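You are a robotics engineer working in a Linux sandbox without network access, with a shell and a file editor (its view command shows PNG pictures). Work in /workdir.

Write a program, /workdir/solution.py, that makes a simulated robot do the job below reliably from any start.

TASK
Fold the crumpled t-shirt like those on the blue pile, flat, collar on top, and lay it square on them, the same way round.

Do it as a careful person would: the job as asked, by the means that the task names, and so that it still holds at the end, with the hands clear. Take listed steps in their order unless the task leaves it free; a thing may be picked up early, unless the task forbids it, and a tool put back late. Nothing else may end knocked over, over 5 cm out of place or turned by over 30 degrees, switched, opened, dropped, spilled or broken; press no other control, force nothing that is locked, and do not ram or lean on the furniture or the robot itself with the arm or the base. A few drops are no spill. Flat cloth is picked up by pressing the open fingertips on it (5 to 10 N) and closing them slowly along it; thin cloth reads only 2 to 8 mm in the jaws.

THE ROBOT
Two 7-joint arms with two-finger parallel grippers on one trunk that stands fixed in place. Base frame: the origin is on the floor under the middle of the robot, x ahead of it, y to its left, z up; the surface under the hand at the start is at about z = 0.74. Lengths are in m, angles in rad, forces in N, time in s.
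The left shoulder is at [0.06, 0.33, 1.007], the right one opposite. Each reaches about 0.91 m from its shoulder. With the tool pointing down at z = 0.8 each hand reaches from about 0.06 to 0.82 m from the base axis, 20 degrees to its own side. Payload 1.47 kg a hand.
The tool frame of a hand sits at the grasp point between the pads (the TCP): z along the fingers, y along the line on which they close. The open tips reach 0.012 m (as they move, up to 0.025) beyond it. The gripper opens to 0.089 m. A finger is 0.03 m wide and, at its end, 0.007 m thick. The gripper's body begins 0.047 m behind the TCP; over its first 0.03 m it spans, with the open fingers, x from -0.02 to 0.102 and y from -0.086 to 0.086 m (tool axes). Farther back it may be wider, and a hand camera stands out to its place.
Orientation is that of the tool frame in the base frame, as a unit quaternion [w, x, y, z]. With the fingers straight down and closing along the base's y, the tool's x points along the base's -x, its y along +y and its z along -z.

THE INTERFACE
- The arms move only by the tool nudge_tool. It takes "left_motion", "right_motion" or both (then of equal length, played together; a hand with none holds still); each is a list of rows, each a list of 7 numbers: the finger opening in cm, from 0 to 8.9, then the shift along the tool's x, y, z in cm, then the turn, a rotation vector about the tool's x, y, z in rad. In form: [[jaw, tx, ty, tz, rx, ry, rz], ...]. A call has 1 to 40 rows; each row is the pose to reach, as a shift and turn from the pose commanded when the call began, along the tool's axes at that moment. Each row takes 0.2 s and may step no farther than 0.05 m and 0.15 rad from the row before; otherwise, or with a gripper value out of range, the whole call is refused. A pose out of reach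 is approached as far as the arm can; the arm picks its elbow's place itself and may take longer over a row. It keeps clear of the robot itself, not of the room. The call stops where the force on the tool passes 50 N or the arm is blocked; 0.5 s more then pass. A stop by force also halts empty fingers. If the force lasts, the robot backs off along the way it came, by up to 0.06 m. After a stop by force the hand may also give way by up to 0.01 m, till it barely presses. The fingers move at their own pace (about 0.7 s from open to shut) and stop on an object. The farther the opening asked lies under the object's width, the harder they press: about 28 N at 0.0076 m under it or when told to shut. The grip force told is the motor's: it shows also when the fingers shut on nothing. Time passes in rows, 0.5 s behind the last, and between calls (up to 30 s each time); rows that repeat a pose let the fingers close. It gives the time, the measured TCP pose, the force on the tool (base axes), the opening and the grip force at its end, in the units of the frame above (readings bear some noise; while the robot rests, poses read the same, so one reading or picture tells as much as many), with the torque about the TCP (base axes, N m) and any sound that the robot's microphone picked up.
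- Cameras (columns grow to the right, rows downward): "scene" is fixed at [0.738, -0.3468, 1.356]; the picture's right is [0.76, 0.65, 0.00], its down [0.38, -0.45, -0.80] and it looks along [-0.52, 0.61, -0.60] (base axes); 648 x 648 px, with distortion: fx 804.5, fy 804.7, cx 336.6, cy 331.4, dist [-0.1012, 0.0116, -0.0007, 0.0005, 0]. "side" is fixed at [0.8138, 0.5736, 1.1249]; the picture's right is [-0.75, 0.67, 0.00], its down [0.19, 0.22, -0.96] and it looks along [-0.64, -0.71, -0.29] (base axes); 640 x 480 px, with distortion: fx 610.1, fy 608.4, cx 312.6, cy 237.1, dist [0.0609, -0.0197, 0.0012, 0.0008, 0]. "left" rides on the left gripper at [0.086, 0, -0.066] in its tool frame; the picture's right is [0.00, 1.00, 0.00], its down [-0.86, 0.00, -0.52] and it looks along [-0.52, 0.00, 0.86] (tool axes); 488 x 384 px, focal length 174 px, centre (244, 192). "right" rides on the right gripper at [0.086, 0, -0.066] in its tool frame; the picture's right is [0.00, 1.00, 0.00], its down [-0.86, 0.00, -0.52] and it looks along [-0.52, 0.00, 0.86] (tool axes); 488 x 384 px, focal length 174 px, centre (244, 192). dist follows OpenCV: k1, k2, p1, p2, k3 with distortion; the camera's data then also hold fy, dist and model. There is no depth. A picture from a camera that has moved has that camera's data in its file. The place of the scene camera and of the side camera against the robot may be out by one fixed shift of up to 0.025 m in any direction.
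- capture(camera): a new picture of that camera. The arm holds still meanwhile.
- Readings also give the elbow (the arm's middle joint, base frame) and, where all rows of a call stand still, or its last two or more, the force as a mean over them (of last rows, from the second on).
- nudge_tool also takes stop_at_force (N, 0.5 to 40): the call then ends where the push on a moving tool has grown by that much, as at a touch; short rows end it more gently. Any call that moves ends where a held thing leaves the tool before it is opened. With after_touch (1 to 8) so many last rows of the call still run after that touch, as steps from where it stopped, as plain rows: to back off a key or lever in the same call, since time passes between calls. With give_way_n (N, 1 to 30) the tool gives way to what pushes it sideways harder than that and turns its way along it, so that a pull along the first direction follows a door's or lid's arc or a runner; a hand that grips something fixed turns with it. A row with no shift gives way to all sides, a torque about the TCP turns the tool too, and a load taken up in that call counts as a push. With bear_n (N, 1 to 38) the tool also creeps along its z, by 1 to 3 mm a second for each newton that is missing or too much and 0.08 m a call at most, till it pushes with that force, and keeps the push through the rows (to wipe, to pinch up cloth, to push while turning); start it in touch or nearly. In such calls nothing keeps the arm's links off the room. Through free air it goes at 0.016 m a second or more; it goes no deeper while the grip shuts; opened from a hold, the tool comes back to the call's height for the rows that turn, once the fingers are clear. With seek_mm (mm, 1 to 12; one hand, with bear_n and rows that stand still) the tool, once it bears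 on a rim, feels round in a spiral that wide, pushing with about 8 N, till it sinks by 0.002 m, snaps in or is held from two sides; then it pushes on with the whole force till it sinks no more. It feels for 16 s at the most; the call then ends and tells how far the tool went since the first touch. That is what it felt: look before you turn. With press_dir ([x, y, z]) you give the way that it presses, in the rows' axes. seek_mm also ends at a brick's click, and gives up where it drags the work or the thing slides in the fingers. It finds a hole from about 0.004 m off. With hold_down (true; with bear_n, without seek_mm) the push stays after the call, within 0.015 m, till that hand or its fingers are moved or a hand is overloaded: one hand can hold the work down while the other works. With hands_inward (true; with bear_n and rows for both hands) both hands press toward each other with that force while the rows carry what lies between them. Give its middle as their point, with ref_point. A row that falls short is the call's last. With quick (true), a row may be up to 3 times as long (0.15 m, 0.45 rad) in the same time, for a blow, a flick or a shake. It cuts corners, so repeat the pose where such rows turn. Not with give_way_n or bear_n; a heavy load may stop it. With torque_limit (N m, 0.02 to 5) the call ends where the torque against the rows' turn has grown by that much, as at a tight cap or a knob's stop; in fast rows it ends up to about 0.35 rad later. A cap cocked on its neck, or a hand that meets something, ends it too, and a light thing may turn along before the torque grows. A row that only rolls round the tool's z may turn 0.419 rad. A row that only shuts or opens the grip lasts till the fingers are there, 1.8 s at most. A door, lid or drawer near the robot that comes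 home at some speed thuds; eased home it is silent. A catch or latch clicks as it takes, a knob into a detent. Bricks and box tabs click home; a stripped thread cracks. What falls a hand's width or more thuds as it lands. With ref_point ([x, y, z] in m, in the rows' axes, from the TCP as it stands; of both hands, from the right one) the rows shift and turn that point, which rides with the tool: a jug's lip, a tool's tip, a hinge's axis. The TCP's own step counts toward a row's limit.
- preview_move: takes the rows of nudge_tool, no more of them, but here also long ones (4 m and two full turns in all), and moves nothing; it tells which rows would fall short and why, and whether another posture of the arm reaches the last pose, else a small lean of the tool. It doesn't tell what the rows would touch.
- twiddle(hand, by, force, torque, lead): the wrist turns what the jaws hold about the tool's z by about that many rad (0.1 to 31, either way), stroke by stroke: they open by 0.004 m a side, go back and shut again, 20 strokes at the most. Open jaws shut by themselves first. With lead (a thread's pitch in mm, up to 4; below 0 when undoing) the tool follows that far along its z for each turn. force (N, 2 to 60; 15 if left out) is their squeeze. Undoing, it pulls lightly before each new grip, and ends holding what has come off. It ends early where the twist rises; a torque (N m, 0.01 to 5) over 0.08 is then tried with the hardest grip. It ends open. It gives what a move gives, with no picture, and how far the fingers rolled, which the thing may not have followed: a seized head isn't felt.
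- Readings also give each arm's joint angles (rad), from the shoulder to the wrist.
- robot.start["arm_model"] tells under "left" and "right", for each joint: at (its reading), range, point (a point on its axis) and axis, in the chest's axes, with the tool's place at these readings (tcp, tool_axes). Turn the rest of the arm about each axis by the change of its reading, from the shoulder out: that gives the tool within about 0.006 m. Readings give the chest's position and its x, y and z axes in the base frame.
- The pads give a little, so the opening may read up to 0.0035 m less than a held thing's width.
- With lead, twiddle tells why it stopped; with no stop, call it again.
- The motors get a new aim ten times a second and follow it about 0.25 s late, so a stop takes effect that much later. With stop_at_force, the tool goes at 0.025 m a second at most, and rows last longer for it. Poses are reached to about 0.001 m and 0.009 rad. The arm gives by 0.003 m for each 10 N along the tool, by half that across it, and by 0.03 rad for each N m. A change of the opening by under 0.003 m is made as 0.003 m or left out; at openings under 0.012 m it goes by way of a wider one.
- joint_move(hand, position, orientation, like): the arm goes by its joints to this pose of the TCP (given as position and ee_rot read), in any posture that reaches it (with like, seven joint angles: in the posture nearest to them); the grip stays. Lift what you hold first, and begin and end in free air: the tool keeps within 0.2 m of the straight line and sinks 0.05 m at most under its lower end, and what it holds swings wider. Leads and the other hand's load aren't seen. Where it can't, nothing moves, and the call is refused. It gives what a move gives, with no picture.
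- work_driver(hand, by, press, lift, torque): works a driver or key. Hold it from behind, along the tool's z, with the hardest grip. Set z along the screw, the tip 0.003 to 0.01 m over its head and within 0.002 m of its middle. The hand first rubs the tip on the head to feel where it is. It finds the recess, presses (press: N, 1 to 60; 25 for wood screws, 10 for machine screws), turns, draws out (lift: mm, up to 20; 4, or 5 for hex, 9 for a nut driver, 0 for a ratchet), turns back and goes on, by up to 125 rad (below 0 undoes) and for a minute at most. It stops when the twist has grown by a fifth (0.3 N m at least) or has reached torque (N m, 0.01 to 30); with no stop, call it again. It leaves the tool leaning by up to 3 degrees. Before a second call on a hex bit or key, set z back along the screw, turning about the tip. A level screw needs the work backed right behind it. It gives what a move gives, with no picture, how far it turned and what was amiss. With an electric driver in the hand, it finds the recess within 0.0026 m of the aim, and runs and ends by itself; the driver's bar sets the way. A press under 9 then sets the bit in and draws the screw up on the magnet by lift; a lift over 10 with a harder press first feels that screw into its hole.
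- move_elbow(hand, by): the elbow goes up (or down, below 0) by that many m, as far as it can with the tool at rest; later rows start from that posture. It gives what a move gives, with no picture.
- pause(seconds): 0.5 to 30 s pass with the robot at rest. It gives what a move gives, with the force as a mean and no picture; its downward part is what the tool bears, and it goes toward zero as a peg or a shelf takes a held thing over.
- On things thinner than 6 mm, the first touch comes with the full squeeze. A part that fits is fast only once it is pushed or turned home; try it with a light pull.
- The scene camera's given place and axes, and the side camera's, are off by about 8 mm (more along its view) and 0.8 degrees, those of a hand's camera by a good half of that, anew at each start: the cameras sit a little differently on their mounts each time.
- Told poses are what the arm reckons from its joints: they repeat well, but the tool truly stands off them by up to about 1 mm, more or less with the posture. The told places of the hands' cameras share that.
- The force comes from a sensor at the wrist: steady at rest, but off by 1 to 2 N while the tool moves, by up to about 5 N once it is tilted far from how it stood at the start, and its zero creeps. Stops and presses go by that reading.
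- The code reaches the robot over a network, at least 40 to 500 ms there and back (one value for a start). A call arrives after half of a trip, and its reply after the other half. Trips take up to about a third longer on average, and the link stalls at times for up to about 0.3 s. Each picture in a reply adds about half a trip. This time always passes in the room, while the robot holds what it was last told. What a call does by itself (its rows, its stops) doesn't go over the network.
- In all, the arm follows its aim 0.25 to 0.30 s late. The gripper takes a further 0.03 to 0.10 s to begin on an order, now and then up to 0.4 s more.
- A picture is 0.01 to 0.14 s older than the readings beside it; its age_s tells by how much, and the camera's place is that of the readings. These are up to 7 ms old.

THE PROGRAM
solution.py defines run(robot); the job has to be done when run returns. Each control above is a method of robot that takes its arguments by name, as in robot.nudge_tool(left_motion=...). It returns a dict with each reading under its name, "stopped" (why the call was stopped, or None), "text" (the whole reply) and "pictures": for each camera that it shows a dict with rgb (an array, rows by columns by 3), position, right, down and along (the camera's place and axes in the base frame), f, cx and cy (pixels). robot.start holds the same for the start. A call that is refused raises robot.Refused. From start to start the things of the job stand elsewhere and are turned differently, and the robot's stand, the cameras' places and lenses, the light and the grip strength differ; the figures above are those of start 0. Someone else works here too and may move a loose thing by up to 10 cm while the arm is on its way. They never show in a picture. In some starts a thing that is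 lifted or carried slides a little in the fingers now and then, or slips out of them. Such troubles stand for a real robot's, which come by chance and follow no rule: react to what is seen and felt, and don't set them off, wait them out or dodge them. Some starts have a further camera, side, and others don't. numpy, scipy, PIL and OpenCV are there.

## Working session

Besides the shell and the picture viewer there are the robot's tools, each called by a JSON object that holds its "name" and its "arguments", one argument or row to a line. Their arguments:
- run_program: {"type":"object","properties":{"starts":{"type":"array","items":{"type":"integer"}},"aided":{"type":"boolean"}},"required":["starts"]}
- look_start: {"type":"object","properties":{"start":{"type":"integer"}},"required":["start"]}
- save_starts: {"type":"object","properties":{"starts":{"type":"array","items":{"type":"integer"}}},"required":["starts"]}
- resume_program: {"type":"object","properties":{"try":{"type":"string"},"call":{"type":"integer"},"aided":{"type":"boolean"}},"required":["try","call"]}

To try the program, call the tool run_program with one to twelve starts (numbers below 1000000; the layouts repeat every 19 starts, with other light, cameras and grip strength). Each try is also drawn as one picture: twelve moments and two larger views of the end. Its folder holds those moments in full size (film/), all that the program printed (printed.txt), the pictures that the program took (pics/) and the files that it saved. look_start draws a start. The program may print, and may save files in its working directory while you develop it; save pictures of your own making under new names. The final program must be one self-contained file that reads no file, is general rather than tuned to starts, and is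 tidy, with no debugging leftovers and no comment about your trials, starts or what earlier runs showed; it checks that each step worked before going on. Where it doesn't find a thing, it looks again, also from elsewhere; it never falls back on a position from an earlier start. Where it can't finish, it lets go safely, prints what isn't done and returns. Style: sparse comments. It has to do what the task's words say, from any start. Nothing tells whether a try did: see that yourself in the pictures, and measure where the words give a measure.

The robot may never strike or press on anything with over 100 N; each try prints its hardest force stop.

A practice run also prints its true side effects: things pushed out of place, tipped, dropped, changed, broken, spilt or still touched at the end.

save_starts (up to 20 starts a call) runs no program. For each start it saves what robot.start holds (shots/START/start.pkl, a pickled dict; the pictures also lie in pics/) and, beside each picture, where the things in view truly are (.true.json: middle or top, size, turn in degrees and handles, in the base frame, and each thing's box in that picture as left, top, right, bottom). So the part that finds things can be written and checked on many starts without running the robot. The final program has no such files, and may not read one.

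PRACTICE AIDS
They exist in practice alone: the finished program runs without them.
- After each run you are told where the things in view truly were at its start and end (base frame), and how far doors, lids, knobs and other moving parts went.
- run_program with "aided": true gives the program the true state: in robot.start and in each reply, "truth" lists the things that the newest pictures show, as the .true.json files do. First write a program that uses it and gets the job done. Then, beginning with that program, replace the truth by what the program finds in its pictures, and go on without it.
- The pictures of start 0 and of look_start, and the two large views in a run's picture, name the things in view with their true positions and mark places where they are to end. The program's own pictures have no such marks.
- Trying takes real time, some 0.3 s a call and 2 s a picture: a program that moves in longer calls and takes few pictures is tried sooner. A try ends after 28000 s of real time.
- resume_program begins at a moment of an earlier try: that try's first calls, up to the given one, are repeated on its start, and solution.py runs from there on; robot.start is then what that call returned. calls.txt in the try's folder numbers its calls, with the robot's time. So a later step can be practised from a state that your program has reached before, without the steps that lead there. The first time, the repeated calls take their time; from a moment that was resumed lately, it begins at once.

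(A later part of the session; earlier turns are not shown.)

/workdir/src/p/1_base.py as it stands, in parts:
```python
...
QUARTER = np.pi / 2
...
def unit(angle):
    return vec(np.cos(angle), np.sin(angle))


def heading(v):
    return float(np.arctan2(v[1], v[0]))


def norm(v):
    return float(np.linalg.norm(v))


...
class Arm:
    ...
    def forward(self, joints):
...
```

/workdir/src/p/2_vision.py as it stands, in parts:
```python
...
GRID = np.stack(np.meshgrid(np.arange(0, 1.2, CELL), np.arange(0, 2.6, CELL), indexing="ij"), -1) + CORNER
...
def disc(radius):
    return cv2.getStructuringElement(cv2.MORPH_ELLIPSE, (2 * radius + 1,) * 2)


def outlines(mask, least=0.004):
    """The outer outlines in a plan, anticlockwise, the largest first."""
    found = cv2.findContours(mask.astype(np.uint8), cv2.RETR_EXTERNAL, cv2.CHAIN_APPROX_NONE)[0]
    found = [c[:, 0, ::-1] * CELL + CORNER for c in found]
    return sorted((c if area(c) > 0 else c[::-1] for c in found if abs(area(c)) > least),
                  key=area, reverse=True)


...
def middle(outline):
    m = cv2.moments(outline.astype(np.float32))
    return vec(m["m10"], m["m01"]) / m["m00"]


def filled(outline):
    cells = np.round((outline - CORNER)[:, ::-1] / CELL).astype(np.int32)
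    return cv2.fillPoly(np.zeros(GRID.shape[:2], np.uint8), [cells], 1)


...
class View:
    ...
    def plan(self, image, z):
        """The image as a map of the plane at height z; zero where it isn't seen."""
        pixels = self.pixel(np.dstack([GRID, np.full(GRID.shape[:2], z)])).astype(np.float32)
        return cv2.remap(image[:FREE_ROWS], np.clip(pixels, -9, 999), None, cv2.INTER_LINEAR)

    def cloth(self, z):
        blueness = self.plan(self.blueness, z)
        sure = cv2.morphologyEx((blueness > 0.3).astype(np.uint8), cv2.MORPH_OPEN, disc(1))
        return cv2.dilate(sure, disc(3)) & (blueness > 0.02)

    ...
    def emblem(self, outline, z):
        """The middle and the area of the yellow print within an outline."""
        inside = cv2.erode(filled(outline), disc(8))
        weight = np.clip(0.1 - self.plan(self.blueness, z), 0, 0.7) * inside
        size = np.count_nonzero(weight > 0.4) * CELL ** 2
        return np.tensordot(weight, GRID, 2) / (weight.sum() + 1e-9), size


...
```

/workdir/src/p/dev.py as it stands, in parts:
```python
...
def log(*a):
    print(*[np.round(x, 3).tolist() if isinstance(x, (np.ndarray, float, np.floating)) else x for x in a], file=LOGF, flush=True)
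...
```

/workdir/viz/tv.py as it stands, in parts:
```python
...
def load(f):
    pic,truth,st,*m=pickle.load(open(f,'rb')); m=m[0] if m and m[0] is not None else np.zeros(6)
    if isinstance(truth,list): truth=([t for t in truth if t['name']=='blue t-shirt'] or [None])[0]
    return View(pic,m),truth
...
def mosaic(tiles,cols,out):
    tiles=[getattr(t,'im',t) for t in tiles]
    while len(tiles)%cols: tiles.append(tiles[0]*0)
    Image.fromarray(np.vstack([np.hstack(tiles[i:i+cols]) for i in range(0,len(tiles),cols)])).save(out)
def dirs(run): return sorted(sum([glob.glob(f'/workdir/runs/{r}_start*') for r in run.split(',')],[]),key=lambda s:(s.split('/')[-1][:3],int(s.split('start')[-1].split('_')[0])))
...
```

View /workdir/viz/a.png

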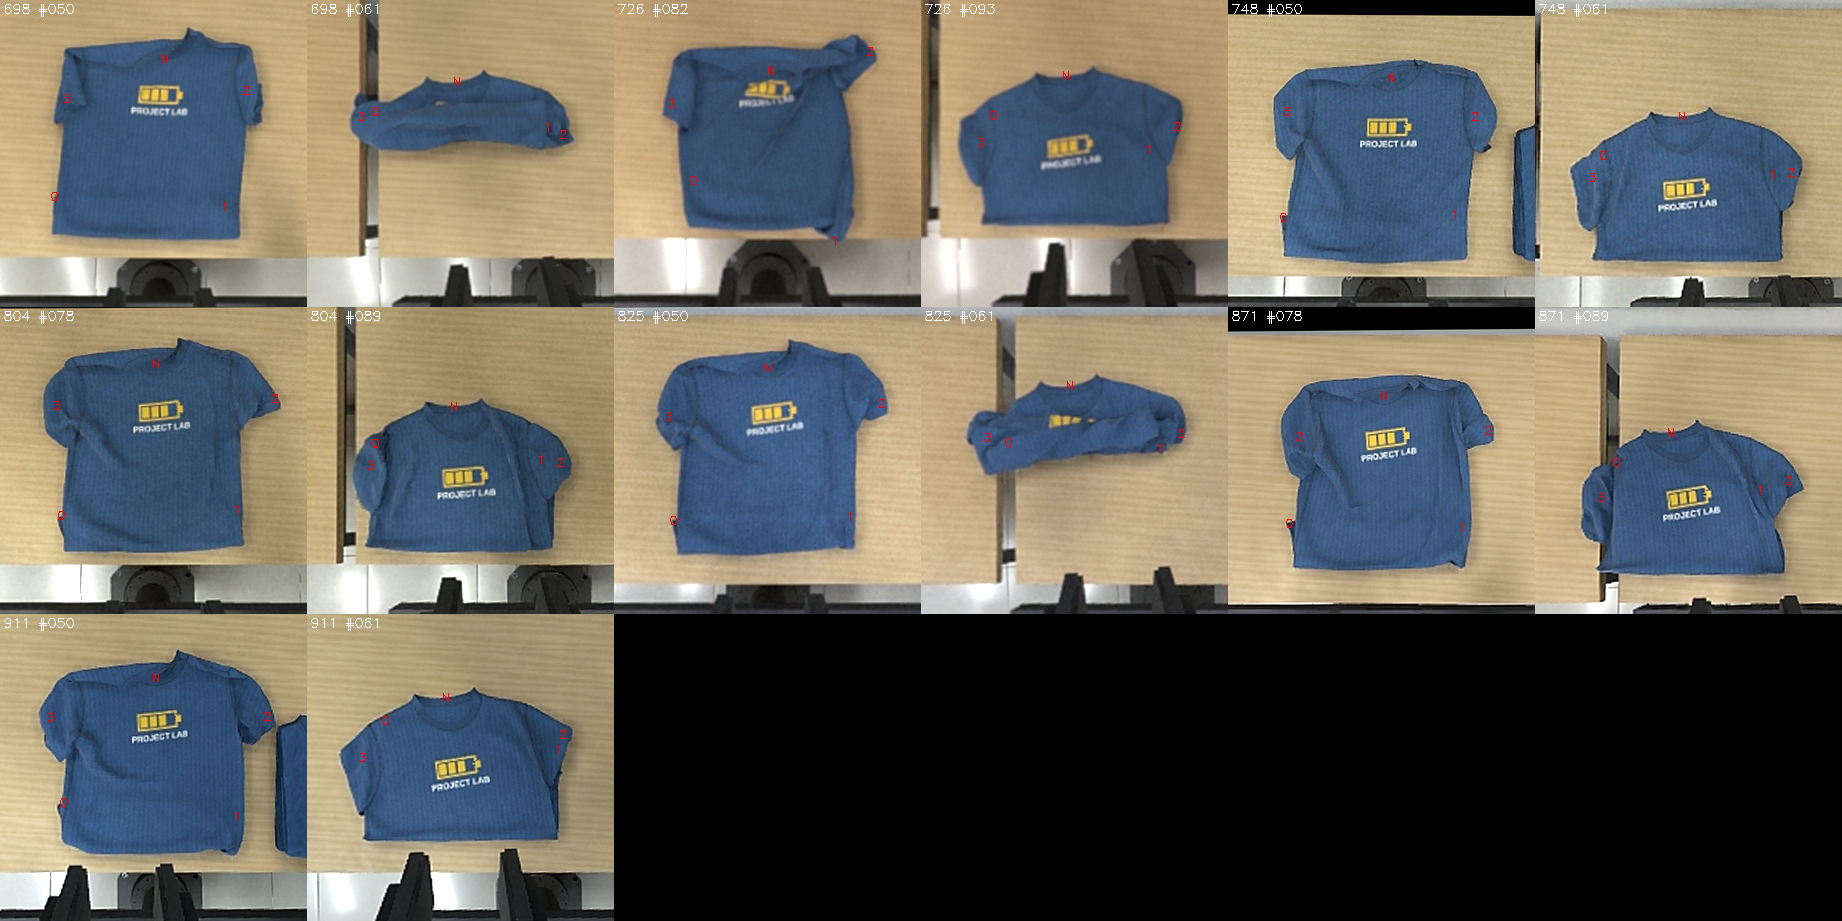

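View /workdir/runs/012_start871/film.png

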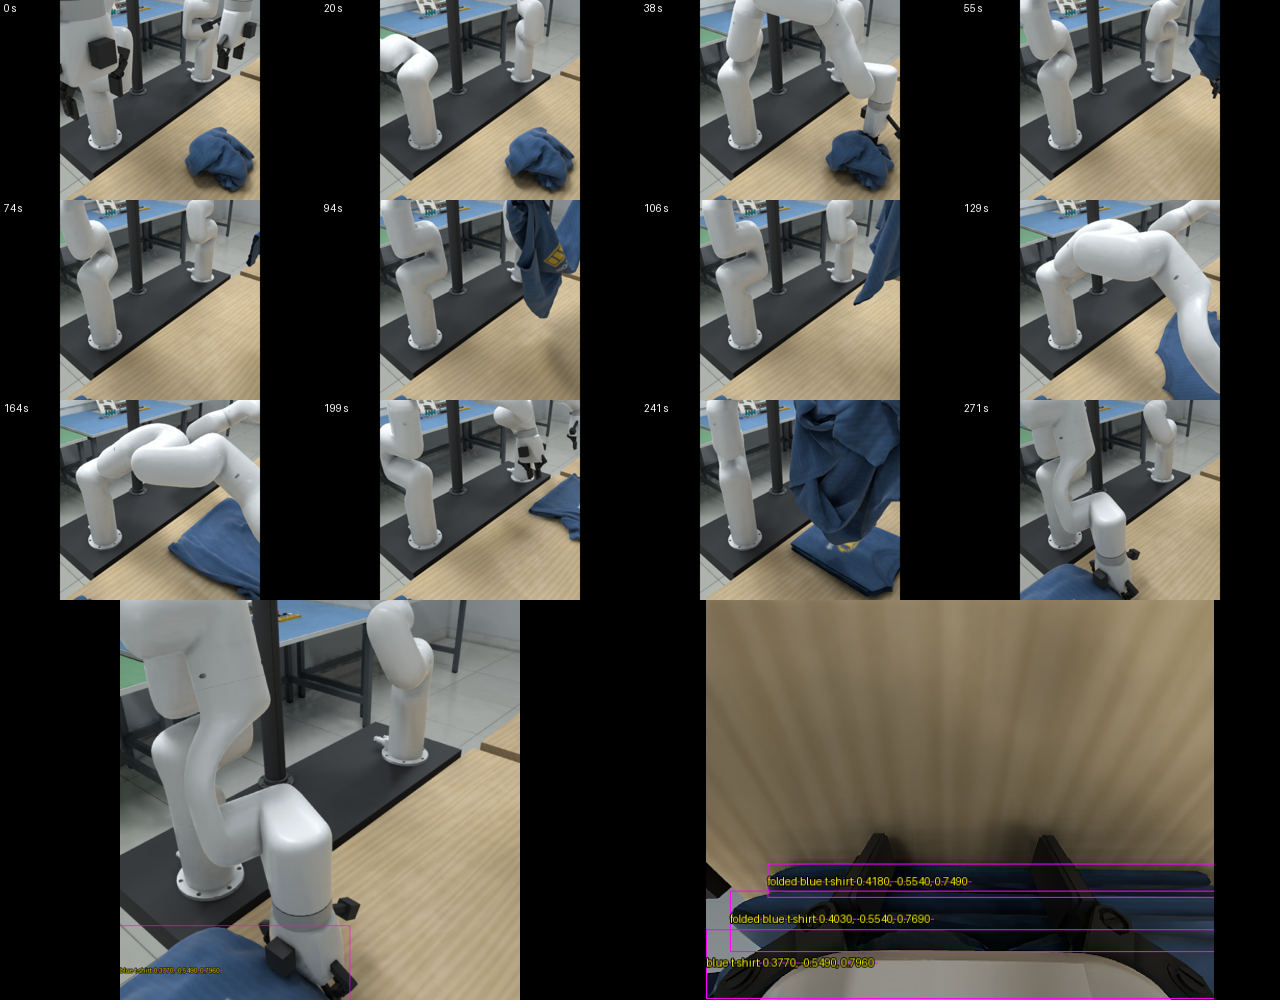

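```bash
cd /workdir; sed -n '/#90 /,$p' runs/012_start871/log.txt | cut -c1-175 | sed 's/ real=[0-9]*//' | head -64; ls runs/012_start871/cap*; python3 - <<'EOF'
import sys; sys.path.insert(0,'/workdir/viz')
from tv import *
d='runs/012_start871'
F=sorted(glob.glob(d+'/cap_*'))[-6:]
T=[]
for f in F:
    v,t=load(f); im=v.picture['rgb'].copy(); cv2.putText(im,f.split('cap_')[-1],(3,13),0,.45,(255,255,0),1); T.append(im)
mosaic(T,3,'viz/a.png')
EOF
```

```text
#90 t=204.9 nudge11 slide_pile<stack {'quick': True} 
     right [0.408, -0.865, 0.851]  F [0.3, -0.6, -1.2] jaw 0.088 [1.5, -1.7, -1.1, 1.3, -1.8, 1.9, -2.0]
#91 t=207.8 nudge6 slide_pile<stack {} 
     right [0.407, -0.83, 0.76]  F [0.3, -0.2, 0.1] jaw 0.088 [1.3, -1.7, -1.4, 1.5, -1.7, 1.7, -1.9]
#92 t=212.5 nudge19 slide_pile<stack {} 
     right [0.406, -0.281, 0.76]  F [-0.4, -1.5, 0.8] jaw 0.089 [1.7, -1.7, -1.6, 2.6, -1.6, 1.7, -0.5]
#93 t=214.4 nudge5 slide_pile<stack {} 
     right [0.406, -0.322, 0.92]  F [-0.1, -0.3, 0.3] jaw 0.088 [1.7, -1.6, -1.1, 2.4, -1.2, 1.9, -0.6]
#94 t=218.2 nudge10 view_pile<find_pile<stack {'quick': True} 
     right [0.4, -0.054, 1.159]  F [-0.2, 0.2, 0.2] jaw 0.088 [1.9, 0.0, -1.2, 1.5, -0.1, 1.8, 2.3]
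#95 capture right view_pile<find_pile<stack
     truth [[0.546, 0.504, 0.729], [0.473, 0.128, 0.756], [0.5, 0.056, 0.741], [0.454, 0.543, 0.736]] [0.625, 0.365, 0.742] 0.51 0.78
     pile [0.402, -0.123, 0.769] -89.0
#96 t=221.6 nudge5 overlook<find_shirt<halved_frame {'quick': True} 
     left [0.27, 0.7, 1.2]  F [0.3, -0.3, 0.1] jaw 0.03 [-1.0, -0.1, -0.0, 1.4, -0.0, 1.8, -0.6]
     right [0.281, 0.102, 1.32]  F [0.1, -0.5, 0.0] jaw 0.088 [2.0, 0.1, -0.8, 1.1, -0.4, 1.7, 1.2]
#97 capture right overlook<find_shirt<halved_frame
     truth [[0.546, 0.504, 0.729], [0.473, 0.128, 0.756], [0.5, 0.056, 0.741], [0.454, 0.543, 0.736]] [0.625, 0.365, 0.742] 0.51 0.78
#98 t=225.3 nudge7 pinch<take<stack {'quick': True} 
     left [0.282, 0.181, 0.825]  F [0.3, 0.1, -0.1] jaw 0.04 [-0.5, -0.8, 1.2, 2.8, 0.9, 1.1, -0.1]
     right [0.516, 0.182, 0.823]  F [-0.2, 0.2, 0.2] jaw 0.04 [1.2, 1.0, -0.6, 1.1, 0.5, 1.2, 0.6]
#99 t=227.8 nudge3 pinch<take<stack {} 
     left [0.279, 0.184, 0.774]  F [0.3, -0.7, 0.7] jaw 0.04 [-0.6, -0.6, 1.3, 2.8, 0.9, 0.8, -0.1]
     right [0.516, 0.182, 0.773]  F [-0.2, 0.1, 0.3] jaw 0.04 [1.2, 1.1, -0.6, 1.1, 0.6, 1.1, 0.6]
#100 t=235.3 nudge4 pinch<take<stack {'bear_n': 6} 
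     left [0.279, 0.183, 0.77]  F [-0.1, -0.1, 6.1] jaw 0.004 [-0.6, -0.5, 1.4, 2.8, 0.9, 0.8, -0.1]
     right [0.516, 0.184, 0.768]  F [0.0, 1.1, 5.8] jaw 0.005 [1.2, 1.1, -0.6, 1.1, 0.6, 1.1, 0.6]
#101 t=240.6 nudge21 stack {} 
     left [0.228, -0.176, 1.326]  F [-0.3, -0.1, 0.0] jaw 0.002 [-0.9, -0.5, 1.3, 1.0, 0.9, 1.7, 0.9]
     right [0.463, -0.188, 1.325]  F [-0.1, -0.6, -0.7] jaw 0.004 [1.0, -0.0, -0.9, 1.1, 0.4, 1.9, 0.3]
#102 t=242.4 nudge2 tighten<spying<stack {'stop_at_force': 1.5} STOP stopped in row 2 (left hand): the force on the tool changed by as much as was asked; the command
     left [0.217, -0.175, 1.326]  F [1.8, -0.1, 0.1] jaw 0.002 [-0.8, -0.5, 1.3, 1.1, 0.9, 1.7, 0.9]
     right [0.472, -0.189, 1.326]  F [-1.8, -0.5, -1.0] jaw 0.004 [1.0, -0.0, -0.9, 1.1, 0.4, 1.9, 0.2]
taut 0.12 0.126
#103 capture right spying<stack
     truth [[0.425, -0.267, 0.952], [0.417, -0.205, 1.185], [0.493, -0.205, 1.143], [0.393, -0.112, 0.831]] [0.574, -0.206, 1.126] 0.12 1.327
#104 t=248.4 nudge17 lay<stack {} 
     left [0.219, -0.272, 0.821]  F [1.4, 0.2, 0.2] jaw 0.002 [-1.1, -1.0, 2.0, 1.5, 1.0, 1.2, 0.8]
     right [0.472, -0.273, 0.818]  F [-1.1, 0.3, 0.3] jaw 0.005 [0.9, 0.2, -0.9, 2.4, 0.7, 0.8, -0.5]
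#105 t=250.5 nudge1 release<stack {} 
     left [0.22, -0.272, 0.82]  F [0.2, -0.3, 0.4] jaw 0.03 [-1.1, -1.0, 2.0, 1.5, 1.0, 1.2, 0.8]
     right [0.473, -0.273, 0.818]  F [0.1, -0.1, 0.1] jaw 0.03 [0.9, 0.2, -0.9, 2.4, 0.7, 0.8, -0.5]
#106 t=252.1 nudge3 release<stack {} 
     left [0.22, -0.272, 0.96]  F [0.2, -0.4, 0.3] jaw 0.03 [-1.1, -0.9, 1.9, 1.3, 0.8, 1.5, 0.9]
     right [0.473, -0.287, 0.956]  F [0.0, 0.0, -0.1] jaw 0.03 [0.9, -0.3, -0.9, 2.3, 0.2, 1.0, -0.1]
#107 t=254.6 nudge8  {'quick': True} 
     left [0.332, 0.499, 1.149]  F [0.6, 0.1, 0.6] jaw 0.03 [-0.4, -0.5, -0.1, 2.0, -0.1, 1.7, -0.5]
#108 t=257.4 nudge5 view_pile<find_pile {'quick': True} 
     right [0.398, -0.052, 1.159]  F [0.1, -0.2, 0.3] jaw 0.03 [0.5, 0.0, 0.2, 1.5, -0.1, 1.8, 2.3]
#109 capture right view_pile<find_pile
     truth [[0.423, -0.126, 0.782], [0.411, -0.15, 0.798], [0.483, -0.122, 0.796], [0.397, -0.11, 0.78]] [0.578, -0.094, 0.781] 0.32 0.837
     pile [0.402, -0.123, 0.769] -89.0
#110 t=260.1 nudge1 view_pile<find_pile {'quick': True} 
     right [0.359, -0.074, 1.159]  F [-0.2, 0.1, 0.0] jaw 0.03 [0.5, -0.1, 0.2, 1.6, -0.1, 1.8, 2.3]
#111 capture right view_pile<find_pile
     truth [[0.423, -0.126, 0.782], [0.411, -0.15, 0.798], [0.483, -0.122, 0.796], [0.397, -0.11, 0.78]] [0.578, -0.094, 0.781] 0.32 0.837
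     pile [0.402, -0.123, 0.769] -89.0
#112 t=264.6 nudge11 slide_pile {'quick': True} 
     right [0.368, 0.041, 0.851]  F [-0.1, 0.2, -0.2] jaw 0.088 [0.8, 0.2, 0.1, 2.2, -0.0, 0.8, -0.7]
#113 t=266.9 nudge6 slide_pile {} 
     right [0.369, 0.008, 0.76]  F [0.7, 2.3, 0.8] jaw 0.089 [0.7, 0.3, 0.1, 2.3, -0.1, 0.5, -0.7]
#114 t=270.7 nudge18 slide_pile {} STOP stopped in row 16 (right hand): the force on the tool passed its limit at 50 N (the readings are from after th
     right [0.367, -0.397, 0.76]  F [-0.1, 0.0, 0.0] jaw 0.088 [0.1, -0.0, -0.3, 2.8, 0.0, 0.4, -1.8]
FAIL ^^^^^^^^^^^^^^^^^^^^^^^^^^^^^^^^^^^^^^^^^^^^^^^^
runs/012_start871/cap_004_right_survey.pkl
runs/012_start871/cap_006_right_calibrate.pkl
runs/012_start871/cap_008_right_calibrate.pkl
runs/012_start871/cap_010_right_calibrate.pkl
runs/012_start871/cap_012_right_calibrate.pkl
runs/012_start871/cap_014_right_calibrate.pkl
runs/012_start871/cap_016_right_view_pile.pkl
runs/012_start871/cap_018_right_open.pkl
runs/012_start871/cap_020_right_first_hold.pkl
runs/012_start871/cap_028_left_lowest_point.pkl
runs/012_start871/cap_030_left_lowest_point.pkl
runs/012_start871/cap_042_right_lowest_point.pkl
runs/012_start871/cap_044_right_lowest_point.pkl
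runs/012_start871/cap_056_left_lowest_point.pkl
runs/012_start871/cap_058_left_lowest_point.pkl
runs/012_start871/cap_067_right_open.pkl
runs/012_start871/cap_073_right_air.pkl
runs/012_start871/cap_078_right_flat.pkl
runs/012_start871/cap_084_right_air.pkl
runs/012_start871/cap_089_right_half.pkl
runs/012_start871/cap_095_right_half2.pkl
runs/012_start871/cap_097_right_half2.pkl
runs/012_start871/cap_103_right_air.pkl
runs/012_start871/cap_109_right_end.pkl
runs/012_start871/cap_111_right_end.pkl
```

View /workdir/viz/a.png

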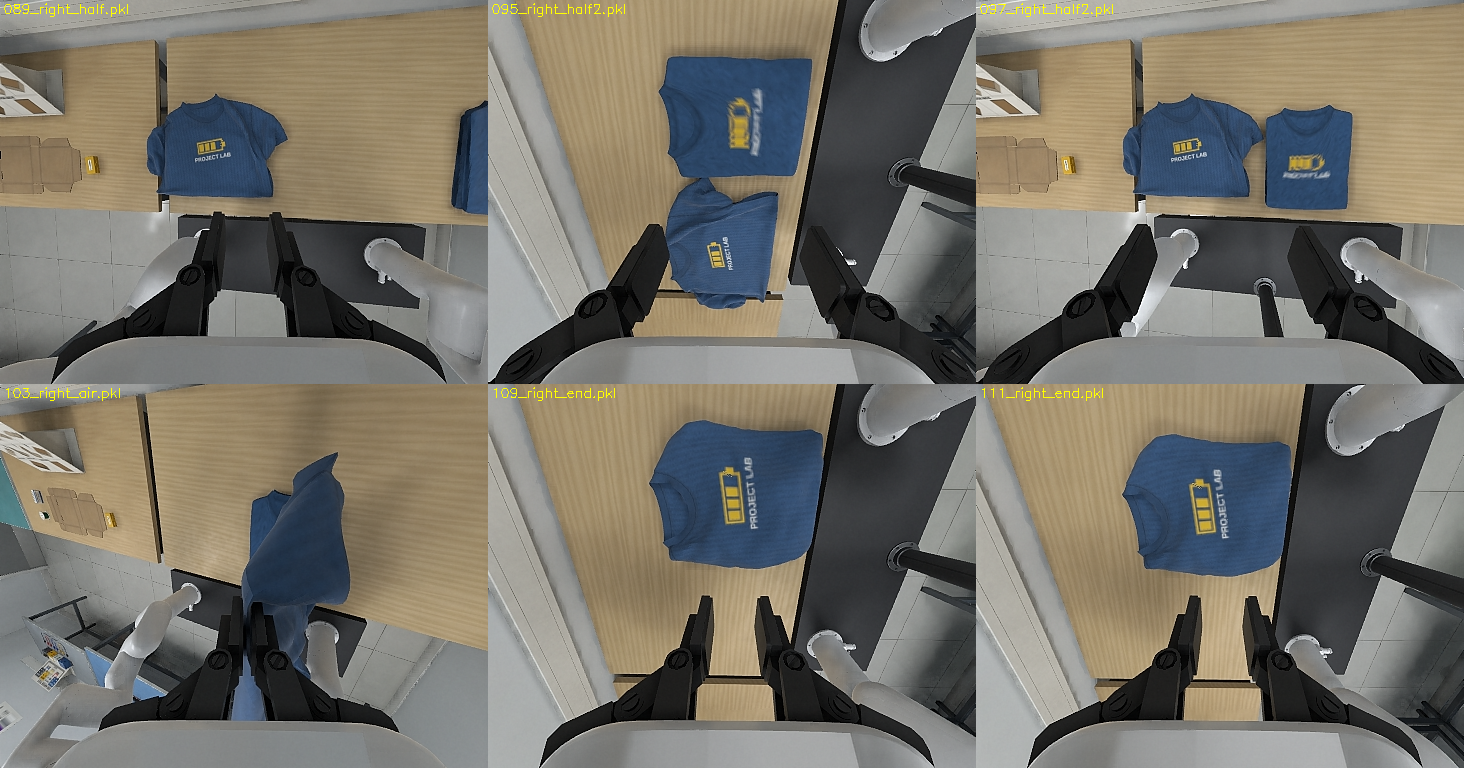

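```bash
cd /workdir; python3 - <<'EOF'
import sys; sys.path.insert(0,'/workdir/viz')
from tv import *
T=[]
for d in dirs('012'):
    for f in sorted(glob.glob(d+'/cap_*_air.pkl'))[:2]:
        v,t=load(f); st=pickle.load(open(f,'rb'))[2]
        L,R=np.array(st['left_position']),np.array(st['right_position']); c=(L+R)/2-(0,0,.02)
        print(d[-3:],f.split('cap_')[-1][:3],'half',round(norm(L-R)/2,3),[np.round(np.array(p)-c,2).tolist() for p in t['own_corners']+[t['neck']]] if t else None)
EOF
for s in 748 726; do grep -n "nudge.* halve\|lay<halve\|take<halve\|overlook\|lay<spread" -A2 runs/012_start$s/log.txt | grep "#\|right" | cut -c1-140 | sed 's/ real=[0-9]*//; s/F \[[^]]*\]//' | tail -26; done | head -60; ls runs/012_start748/film
```

```text
698 045 half 0.201 [[0.07, 0.23, -0.59], [0.01, -0.18, -0.59], [0.06, -0.25, -0.12], [-0.02, 0.25, -0.12], [-0.02, -0.0, -0.02]]
698 056 half 0.229 [[-0.01, 0.24, -0.31], [-0.01, -0.21, -0.29], [-0.0, -0.25, -0.25], [0.05, 0.25, -0.22], [0.03, 0.03, -0.35]]
726 077 half 0.206 [[0.08, 0.18, -0.6], [-0.03, -0.19, -0.5], [0.01, -0.26, -0.03], [0.02, 0.25, -0.14], [-0.03, 0.01, -0.04]]
726 088 half 0.216 [[0.01, 0.21, -0.28], [-0.02, -0.21, -0.23], [0.03, -0.23, -0.29], [-0.0, 0.26, -0.24], [0.02, 0.03, -0.37]]
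748 045 half 0.207 [[0.06, 0.25, -0.61], [0.04, -0.17, -0.62], [0.05, -0.25, -0.15], [0.05, 0.22, -0.14], [-0.03, 0.0, -0.01]]
748 056 half 0.228 [[-0.01, 0.23, -0.3], [-0.01, -0.17, -0.26], [0.0, -0.24, -0.26], [0.01, 0.25, -0.24], [0.03, 0.03, -0.37]]
804 073 half 0.203 [[0.02, 0.24, -0.61], [0.03, -0.19, -0.6], [-0.01, -0.28, -0.14], [0.06, 0.23, -0.15], [-0.02, 0.0, -0.01]]
804 084 half 0.214 [[-0.01, 0.22, -0.3], [0.0, -0.21, -0.27], [0.03, -0.23, -0.27], [0.02, 0.24, -0.24], [0.02, 0.02, -0.36]]
825 045 half 0.208 [[0.03, 0.23, -0.61], [0.01, -0.2, -0.59], [-0.01, -0.27, -0.13], [0.04, 0.3, -0.13], [-0.03, 0.01, -0.02]]
825 056 half 0.227 [[-0.04, 0.23, -0.3], [-0.02, -0.21, -0.27], [-0.0, -0.26, -0.26], [0.01, 0.26, -0.24], [0.03, 0.03, -0.36]]
871 073 half 0.204 [[0.04, 0.22, -0.62], [0.01, -0.2, -0.6], [-0.0, -0.27, -0.16], [0.05, 0.21, -0.18], [-0.03, -0.0, -0.01]]
871 084 half 0.224 [[-0.03, 0.2, -0.31], [-0.01, -0.18, -0.24], [0.01, -0.23, -0.29], [0.02, 0.24, -0.23], [0.03, 0.06, -0.36]]
911 045 half 0.203 [[0.03, 0.22, -0.61], [-0.0, -0.22, -0.59], [0.0, -0.27, -0.14], [0.05, 0.23, -0.14], [-0.03, -0.0, -0.02]]
911 056 half 0.234 [[-0.0, 0.2, -0.31], [-0.01, -0.24, -0.26], [0.03, -0.26, -0.28], [-0.0, 0.24, -0.2], [0.04, 0.05, -0.36]]
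88-     right [0.294, 0.092, 1.32]   jaw 0.05 [1.2, 0.0, 0.1, 1.1, -0.4, 1.7, 1.2]
89:#39 capture right overlook<find_shirt
91-#40 t=70.2 nudge8 pinch<take<spread {'quick': True} 
109:#46 t=91.2 nudge20 lay<spread {} 
111-     right [0.752, -0.204, 0.781]   jaw 0.002 [0.4, 1.0, -0.4, 1.2, 0.5, 1.0, 1.5]
118:#49 t=98.2 nudge7 overlook<find_shirt<flat_frame {'quick': True} 
120-     right [0.291, 0.001, 1.321]   jaw 0.03 [1.1, -0.1, 0.1, 1.2, -0.4, 1.9, 1.0]
121:#50 capture right overlook<find_shirt<flat_frame
123:#51 t=101.4 nudge8 pinch<take<halve {'quick': True} 
125-     right [0.431, -0.201, 0.823]   jaw 0.041 [1.7, 0.0, -1.4, 2.5, 0.0, 0.6, -1.1]
126:#52 t=102.7 nudge3 pinch<take<halve {} 
128-     right [0.431, -0.197, 0.77]   jaw 0.041 [1.4, 0.3, -1.0, 2.5, 0.5, 0.5, -1.5]
129:#53 t=109.6 nudge4 pinch<take<halve {'bear_n': 6} 
131-     right [0.433, -0.197, 0.767]   jaw 0.004 [1.4, 0.3, -1.0, 2.5, 0.5, 0.5, -1.5]
132:#54 t=114.0 nudge18 halve {} 
134-     right [0.68, 0.098, 1.149]   jaw 0.004 [1.2, 0.7, -1.0, 1.2, 0.8, 0.8, -1.3]
141:#57 t=119.8 nudge14 lay<halve {} 
143-     right [0.278, 0.082, 0.779]   jaw 0.004 [2.3, 0.6, -1.1, 2.4, 0.5, 0.4, -0.7]
150:#60 t=125.2 nudge7 overlook<find_shirt {'quick': True} 
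152-     right [0.291, 0.101, 1.319]   jaw 0.03 [2.4, 0.6, -2.0, 1.1, 0.5, 1.7, 0.7]
153:#61 capture right overlook<find_shirt
155-#62 t=128.1 nudge10 slide_pile<stack {'quick': True} 
168:#68 t=139.1 nudge5 overlook<find_shirt<halved_frame {'quick': True} 
170-     right [0.293, 0.101, 1.321]   jaw 0.089 [3.1, -0.1, -1.6, 1.1, -0.6, 1.7, 1.3]
171:#69 capture right overlook<find_shirt<halved_frame
173-#70 t=141.7 nudge7 pinch<take<stack {'quick': True} 
152-     right [0.387, -0.0, 1.316]   jaw 0.05 [1.0, -0.0, -0.0, 1.2, -0.3, 1.7, 0.9]
153:#71 capture right overlook<find_shirt
155-#72 t=128.3 nudge9 pinch<take<spread {'quick': True} 
173:#78 t=144.1 nudge19 lay<spread {} 
175-     right [0.798, -0.204, 0.784]   jaw 0.004 [0.3, 1.0, -0.2, 1.2, 0.3, 0.7, 1.6]
182:#81 t=149.4 nudge7 overlook<find_shirt<flat_frame {'quick': True} 
184-     right [0.386, -0.0, 1.321]   jaw 0.03 [0.8, -0.0, 0.2, 1.1, -0.3, 1.7, 0.9]
185:#82 capture right overlook<find_shirt<flat_frame
187:#83 t=152.8 nudge8 pinch<take<halve {'quick': True} 
189-     right [0.57, -0.184, 0.823]   jaw 0.04 [0.6, 0.4, -0.4, 2.0, 0.2, 0.8, -1.5]
190:#84 t=154.8 nudge3 pinch<take<halve {} 
192-     right [0.569, -0.186, 0.769]   jaw 0.04 [0.6, 0.5, -0.3, 2.0, 0.3, 0.7, -1.6]
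193:#85 t=158.5 nudge6 pinch<take<halve {'bear_n': 6} 
195-     right [0.57, -0.186, 0.768]   jaw 0.006 [0.6, 0.5, -0.3, 2.0, 0.3, 0.7, -1.6]
196:#86 t=163.2 nudge16 halve {} 
198-     right [0.773, 0.04, 1.148]   jaw 0.004 [0.7, 0.6, -0.3, 1.2, 0.3, 0.4, -1.3]
205:#89 t=169.0 nudge14 lay<halve {} 
207-     right [0.372, 0.034, 0.779]   jaw 0.004 [1.4, 0.3, -0.5, 2.4, -0.3, 0.3, -0.3]
214:#92 t=175.2 nudge7 overlook<find_shirt {'quick': True} 
216-     right [0.388, 0.1, 1.32]   jaw 0.03 [1.3, 0.1, -0.3, 1.1, -0.4, 1.5, 1.0]
217:#93 capture right overlook<find_shirt
219-#94 t=178.2 nudge10 slide_pile<stack {'quick': True} 
232:#100 t=190.8 nudge5 overlook<find_shirt<halved_frame {'quick': True} 
234-     right [0.404, 0.074, 1.301] ERR=0.036  jaw 0.089 [3.1, -0.3, -1.6, 1.1, -0.8, 1.7, 1.4]
235:#101 capture right overlook<find_shirt<halved_frame
237-#102 t=192.6 nudge7 pinch<take<stack {'quick': True} 
00_0s.png
01_13s.png
02_26s.png
03_36s.png
04_49s.png
05_62s.png
06_80s.png
07_91s.png
08_110s.png
09_116s.png
10_130s.png
11_145s.png
```

```bash
cd /workdir; python3 - <<'EOF'
import sys; sys.path.insert(0,'/workdir/viz')
from tv import *
from PIL import Image
T=[]
for s in (705,911,825,871):
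    f=sorted(glob.glob(f'runs/012_start{s}/cap_*_survey.pkl'))[-1]; v,t=load(f); im=v.picture['rgb'].copy(); im[(v.blueness<-.25)]=im[(v.blueness<-.25)]//2+(0,90,0); T.append(im)
for f in ('shots/17/pics/000_right.png','shots/17/pics/000_scene.png'): T.append(np.array(Image.open(f).convert('RGB').resize((488,384))))
mosaic(T,3,'viz/a.png')
EOF
cat runs/012_start891/log.txt | cut -c1-200 | head -9
```

```text
variant 10 (1, 1, 0.75, 0.5, 0.25, 0) 0.025 (5.0, 6)
#1 t=4.3 real=3 joint0 survey {'hand': 'left'} 
     left [0.27, 0.7, 1.2]  F [-0.1, -0.1, 0.5] jaw 0.089 [-1.0, -0.1, -0.1, 1.5, -0.0, 1.8, -0.5]
#2 t=7.1 real=5 joint0 survey {'hand': 'right'} STOP stopped (right hand): the arm was blocked; the commanded pose is now the measured one
     right [0.348, -0.222, 1.29]  F [-0.3, 0.6, 0.2] jaw 0.089 [0.4, -0.6, 0.0, 1.7, -0.1, 1.7, -0.5]
#3 t=8.0 real=6 nudge3 survey {'quick': True} STOP stopped in row 2 (right hand): the arm was blocked (forearm on something outside); the commanded pose is now t
     right [0.345, -0.227, 1.291]  F [0.0, 0.3, 0.1] jaw 0.089 [0.4, -0.6, 0.0, 1.7, -0.1, 1.7, -0.5]
FAIL ns)
    ~~~~~~~~~~~^^^^^^^^^^^^^^^^^^^^^^^^^^^^^^^^^^^^^^^^^^^^^^^^^^^^^^^^^^^^^^^^^
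```

View /workdir/viz/a.png

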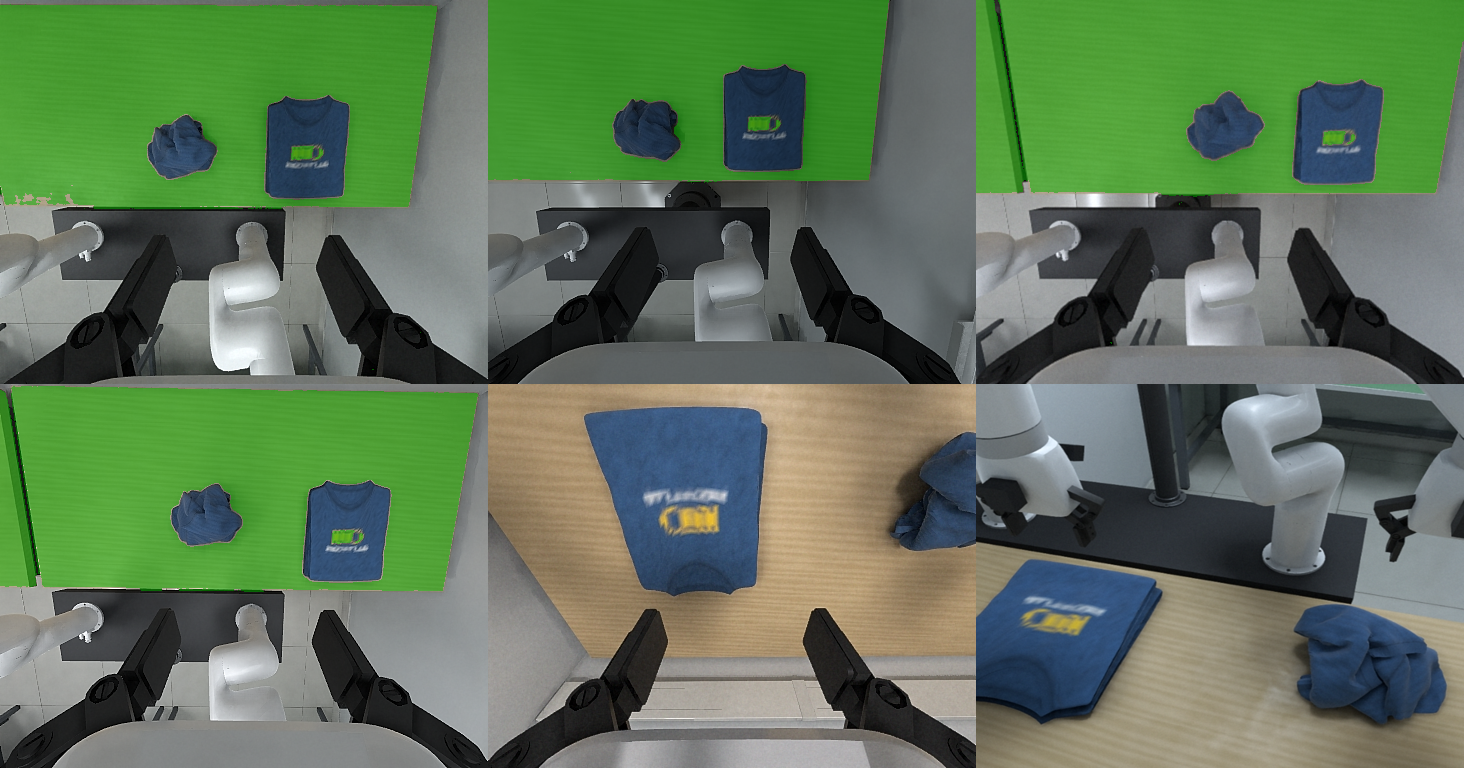

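```bash
cd /workdir; python3 - <<'EOF'
import sys,re; sys.path.insert(0,'/workdir/viz')
from tv import *
exec(open('/workdir/src/p/3_shirt.py').read())
def pr(v,o,z):
    c,_=v.emblem(o,z)
    red=v.plan(v.rgb[...,0],z); ins=cv2.erode(filled(o),disc(8))>0
    base=np.median(red[ins]); near=ins&(np.linalg.norm(GRID-c,axis=-1)<0.11)
    w=np.clip(red/base-1.5,0,2)*near
    P=GRID[w>0]; W=w[w>0]; bl=v.plan(v.blueness,z)[w>0]
    best=[]
    for a in np.arange(-.35,.35,.004):
        d=(P-c)@unit(a); h=np.histogram(d,np.arange(-.1,.1,.002),weights=W)[0]; h=np.convolve(h,[1,2,1],'same'); best.append((np.sum(np.diff(h)**2),np.sum(h**2),a))
    return c,max(best)[2],max(best,key=lambda b:b[1])[2]
for d in dirs('012'):
    F=sorted(glob.glob(d+'/cap_*_flat.pkl'))[:1]+sorted(glob.glob(d+'/cap_*_half.pkl'))
    if len(F)<2: continue
    out=[d[-3:]]
    for f in F:
        v,t=load(f); o=min(outlines(v.cloth(.745),.01),key=lambda o:norm(middle(o)-t['centre'][:2])); c,a,b=pr(v,o,.745); out+=[c.round(3),round(np.degrees(a),1),round(np.degrees(b),1)]
    L=open(d+'/log.txt').read().split('\n'); i=[k for k,l in enumerate(L) if 'pinch<take<halve' in l][-1]
    l,r=[np.array(eval(re.search(r'\[.*?\]',L[i+k]).group(0))) for k in (1,2)]
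    print(*out,'ridge',round(np.degrees(heading(l-r)-QUARTER),1),'dist',round(out[1][0]-(l[0]+r[0])/2,3),'mid',round((l[1]+r[1])/2-out[1][1],3),'neck',t['neck'][:2])
st=pickle.load(open('shots/17/start.pkl','rb')); a=Arm(st,'right'); print(a.forward(np.array([.4,-.6,0,1.7,-.1,1.7,-.5]))[2].round(3), st['right_elbow'],st['right_position'],st['right_joint angles'],a.limits.T.round(2))
EOF
```

```text
698 [0.702 0.005] -0.1 -0.1 [0.681 0.34 ] 8.8 8.8 ridge -6.1 dist 0.164 mid 0.014 neck [0.737, 0.297]
726 [0.716 0.003] -8.1 8.4 [0.569 0.264] 7.9 7.9 ridge 5.2 dist 0.163 mid 0.004 neck [0.754, 0.27]
748 [ 0.617 -0.001] 0.3 0.1 [0.458 0.325] 5.8 6.1 ridge -5.8 dist 0.163 mid 0.005 neck [0.648, 0.33]
804 [ 0.678 -0.012] 5.2 5.4 [0.508 0.272] 4.5 3.8 ridge -1.4 dist 0.164 mid 0.012 neck [0.692, 0.294]
825 [ 0.673 -0.008] 8.1 7.4 [0.654 0.325] 8.1 0.6 ridge -1.7 dist 0.166 mid 0.01 neck [0.745, 0.31]
871 [ 0.606 -0.02 ] 8.1 8.4 [0.454 0.324] 9.1 9.1 ridge -6.5 dist 0.166 mid 0.002 neck [0.625, 0.365]
911 [0.671 0.031] 6.3 6.3 [0.551 0.26 ] 9.3 9.5 ridge -4.8 dist 0.169 mid 0.004 neck [0.734, 0.283]
[[ 0.06  -0.33   1.007]
 [ 0.06  -0.33   1.007]
 [-0.093 -0.394  1.249]
 [-0.053 -0.377  1.278]
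 [ 0.196 -0.272  1.503]
 [ 0.196 -0.272  1.503]
 [ 0.296 -0.242  1.437]] [0.1149, -0.2679, 1.293] [0.3869, 0.0615, 1.0574] [0.805, 0.105, 0.075, 1.656, -0.007, 1.381, -2.26] [[-3.05 -2.02 -3.05 -0.05 -3.05 -1.66 -3.05]
 [ 3.05  2.06  3.05  3.16  3.05  3.11  3.05]]
```

```bash
cd /workdir/runs/012_start871; ls; tail -3 calls.txt | cut -c1-700; cat printed.txt | tail -5; grep -h -A1 "slide_pile.* {} " ../012_*/log.txt | grep right | cut -c1-130 | head -30
```

```text
calls.txt
cap_004_right_survey.pkl
cap_006_right_calibrate.pkl
cap_008_right_calibrate.pkl
cap_010_right_calibrate.pkl
cap_012_right_calibrate.pkl
cap_014_right_calibrate.pkl
cap_016_right_view_pile.pkl
cap_018_right_open.pkl
cap_020_right_first_hold.pkl
cap_028_left_lowest_point.pkl
cap_030_left_lowest_point.pkl
cap_042_right_lowest_point.pkl
cap_044_right_lowest_point.pkl
cap_056_left_lowest_point.pkl
cap_058_left_lowest_point.pkl
cap_067_right_open.pkl
cap_073_right_air.pkl
cap_078_right_flat.pkl
cap_084_right_air.pkl
cap_089_right_half.pkl
cap_095_right_half2.pkl
cap_097_right_half2.pkl
cap_103_right_air.pkl
cap_109_right_end.pkl
cap_111_right_end.pkl
film
film.png
log.txt
pics
printed.txt
solution.py
112 264.6 s nudge_tool
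113 266.9 s nudge_tool
114 270.7 s nudge_tool
     right [0.503, -0.828, 0.757]  F [-0.2, 0.4, -0.5] jaw 0.089 [1.7, -1.8, -1.3, 1.2, -1.9, 1.8, 1.2]
     right [0.504, -0.319, 0.76]  F [-0.5, -1.4, 0.7] jaw 0.089 [1.8, -1.7, -1.5, 2.2, -1.6, 1.7, 2.5]
     right [0.503, -0.361, 0.919]  F [0.2, 0.1, -0.3] jaw 0.089 [1.8, -1.5, -1.2, 2.1, -1.3, 1.9, 2.4]
     right [0.552, -0.726, 0.754]  F [0.8, -1.4, -0.2] jaw 0.089 [1.8, -1.1, -2.2, 1.4, -1.0, 1.1, 1.4]
     right [0.553, -0.35, 0.758]  F [0.5, -0.4, -0.3] jaw 0.089 [2.1, -0.8, -2.0, 2.1, -1.0, 0.9, 2.2]
     right [0.553, -0.389, 0.92]  F [0.2, -0.2, -0.4] jaw 0.089 [1.8, -0.6, -1.7, 2.0, -0.7, 1.2, 1.9]
     right [0.457, -0.628, 0.757]  F [-0.2, -1.5, 0.7] jaw 0.089 [2.0, -0.5, -2.7, 2.1, -0.4, 0.6, 1.2]
     right [0.458, -0.287, 0.757]  F [-0.9, -1.9, 1.6] jaw 0.089 [2.5, -0.3, -2.5, 2.5, -0.4, 0.5, 2.0]
     right [0.455, -0.329, 0.92]  F [0.1, 0.4, 0.0] jaw 0.089 [2.4, 0.3, -2.4, 2.4, 0.2, 1.0, 1.4]
     right [0.505, -0.78, 0.756]  F [0.0, -1.1, 0.3] jaw 0.089 [1.6, -1.2, -2.0, 1.4, -1.1, 1.2, 1.3]
     right [0.505, -0.32, 0.758]  F [-0.7, -1.8, 1.1] jaw 0.089 [1.9, -1.0, -1.8, 2.2, -1.2, 1.0, 2.4]
     right [0.506, -0.361, 0.92]  F [-0.1, 0.2, -0.1] jaw 0.089 [1.6, -0.8, -1.4, 2.1, -0.9, 1.3, 2.2]
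     right [0.456, -0.878, 0.753]  F [-0.2, 0.3, 0.2] jaw 0.089 [1.6, -1.8, -1.2, 1.1, -2.0, 1.8, -2.1]
     right [0.459, -0.318, 0.76]  F [0.0, -1.9, 2.1] jaw 0.089 [1.7, -1.7, -1.5, 2.4, -1.6, 1.7, -0.6]
     right [0.456, -0.358, 0.919]  F [0.4, 0.2, 0.4] jaw 0.089 [1.7, -1.5, -1.1, 2.3, -1.2, 1.9, -0.7]
     right [0.407, -0.83, 0.76]  F [0.3, -0.2, 0.1] jaw 0.088 [1.3, -1.7, -1.4, 1.5, -1.7, 1.7, -1.9]
     right [0.406, -0.281, 0.76]  F [-0.4, -1.5, 0.8] jaw 0.089 [1.7, -1.7, -1.6, 2.6, -1.6, 1.7, -0.5]
     right [0.406, -0.322, 0.92]  F [-0.1, -0.3, 0.3] jaw 0.088 [1.7, -1.6, -1.1, 2.4, -1.2, 1.9, -0.6]
     right [0.369, 0.008, 0.76]  F [0.7, 2.3, 0.8] jaw 0.089 [0.7, 0.3, 0.1, 2.3, -0.1, 0.5, -0.7]
#114 t=270.7 real=1727 nudge18 slide_pile {} STOP stopped in row 16 (right hand): the force on the tool passed its limit at 50 N (
     right [0.367, -0.397, 0.76]  F [-0.1, 0.0, 0.0] jaw 0.088 [0.1, -0.0, -0.3, 2.8, 0.0, 0.4, -1.8]
     right [0.506, -0.581, 0.757]  F [-0.2, -0.4, 0.2] jaw 0.088 [1.5, -1.5, -1.6, 2.0, -1.5, 1.5, -1.3]
     right [0.506, -0.35, 0.758]  F [-0.1, -2.8, 2.4] jaw 0.089 [1.8, -1.5, -1.6, 2.2, -1.5, 1.5, -0.7]
     right [0.506, -0.391, 0.92]  F [0.0, -0.3, 0.1] jaw 0.088 [1.7, -1.4, -1.3, 2.1, -1.2, 1.7, -0.9]
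```

```bash
cd /workdir; python3 - <<'EOF'
import sys,re; sys.path.insert(0,'/workdir/viz')
from tv import *
T=[]
for s,n in ((705,30),(760,43),(726,42),(760,31),(845,42),(871,42)):
    f=glob.glob(f'runs/012_start{s}/cap_{n:03d}_*.pkl')[0]; v,t=load(f)
    b=v.blueness[:212]; g=v.rgb[:212].mean(2); sure=b>0.3
    print(s,n,'cloth grey pct',np.percentile(g[sure],[5,50,95]).round(),'rest',np.percentile(g[~sure],[5,50,95]).round(),'blue of grey',np.percentile(b[(b>-.2)&(b<.25)&(g>80)],[5,50,95]).round(2))
    im=np.clip((v.picture['rgb'][:212]/255.)**.6*255,0,255).astype('u1')
    m=np.zeros_like(im); m[...,2]=255*sure; lim=1.3*np.median(g[sure]); m[...,1]=255*((g<lim)&(b>0.08)&~sure); m[...,0]=255*((g<lim)&(b<=0.08))
    T+=[im,m]
mosaic(T,4,'viz/a.png')
EOF
```

```text
705 30 cloth grey pct [26. 60. 89.] rest [ 73. 145. 190.] blue of grey [-0.13 -0.05 -0.02]
760 43 cloth grey pct [29. 63. 82.] rest [ 63. 126. 167.] blue of grey [-0.14 -0.1  -0.06]
726 42 cloth grey pct [21. 49. 68.] rest [ 75. 121. 152.] blue of grey [-0.11 -0.04 -0.01]
760 31 cloth grey pct [13. 44. 58.] rest [ 69. 139. 167.] blue of grey [-0.13 -0.05 -0.01]
845 42 cloth grey pct [20. 61. 80.] rest [ 96. 156. 175.] blue of grey [-0.12 -0.05 -0.01]
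871 42 cloth grey pct [16. 67. 93.] rest [100. 151. 183.] blue of grey [-0.07  0.01  0.06]
```

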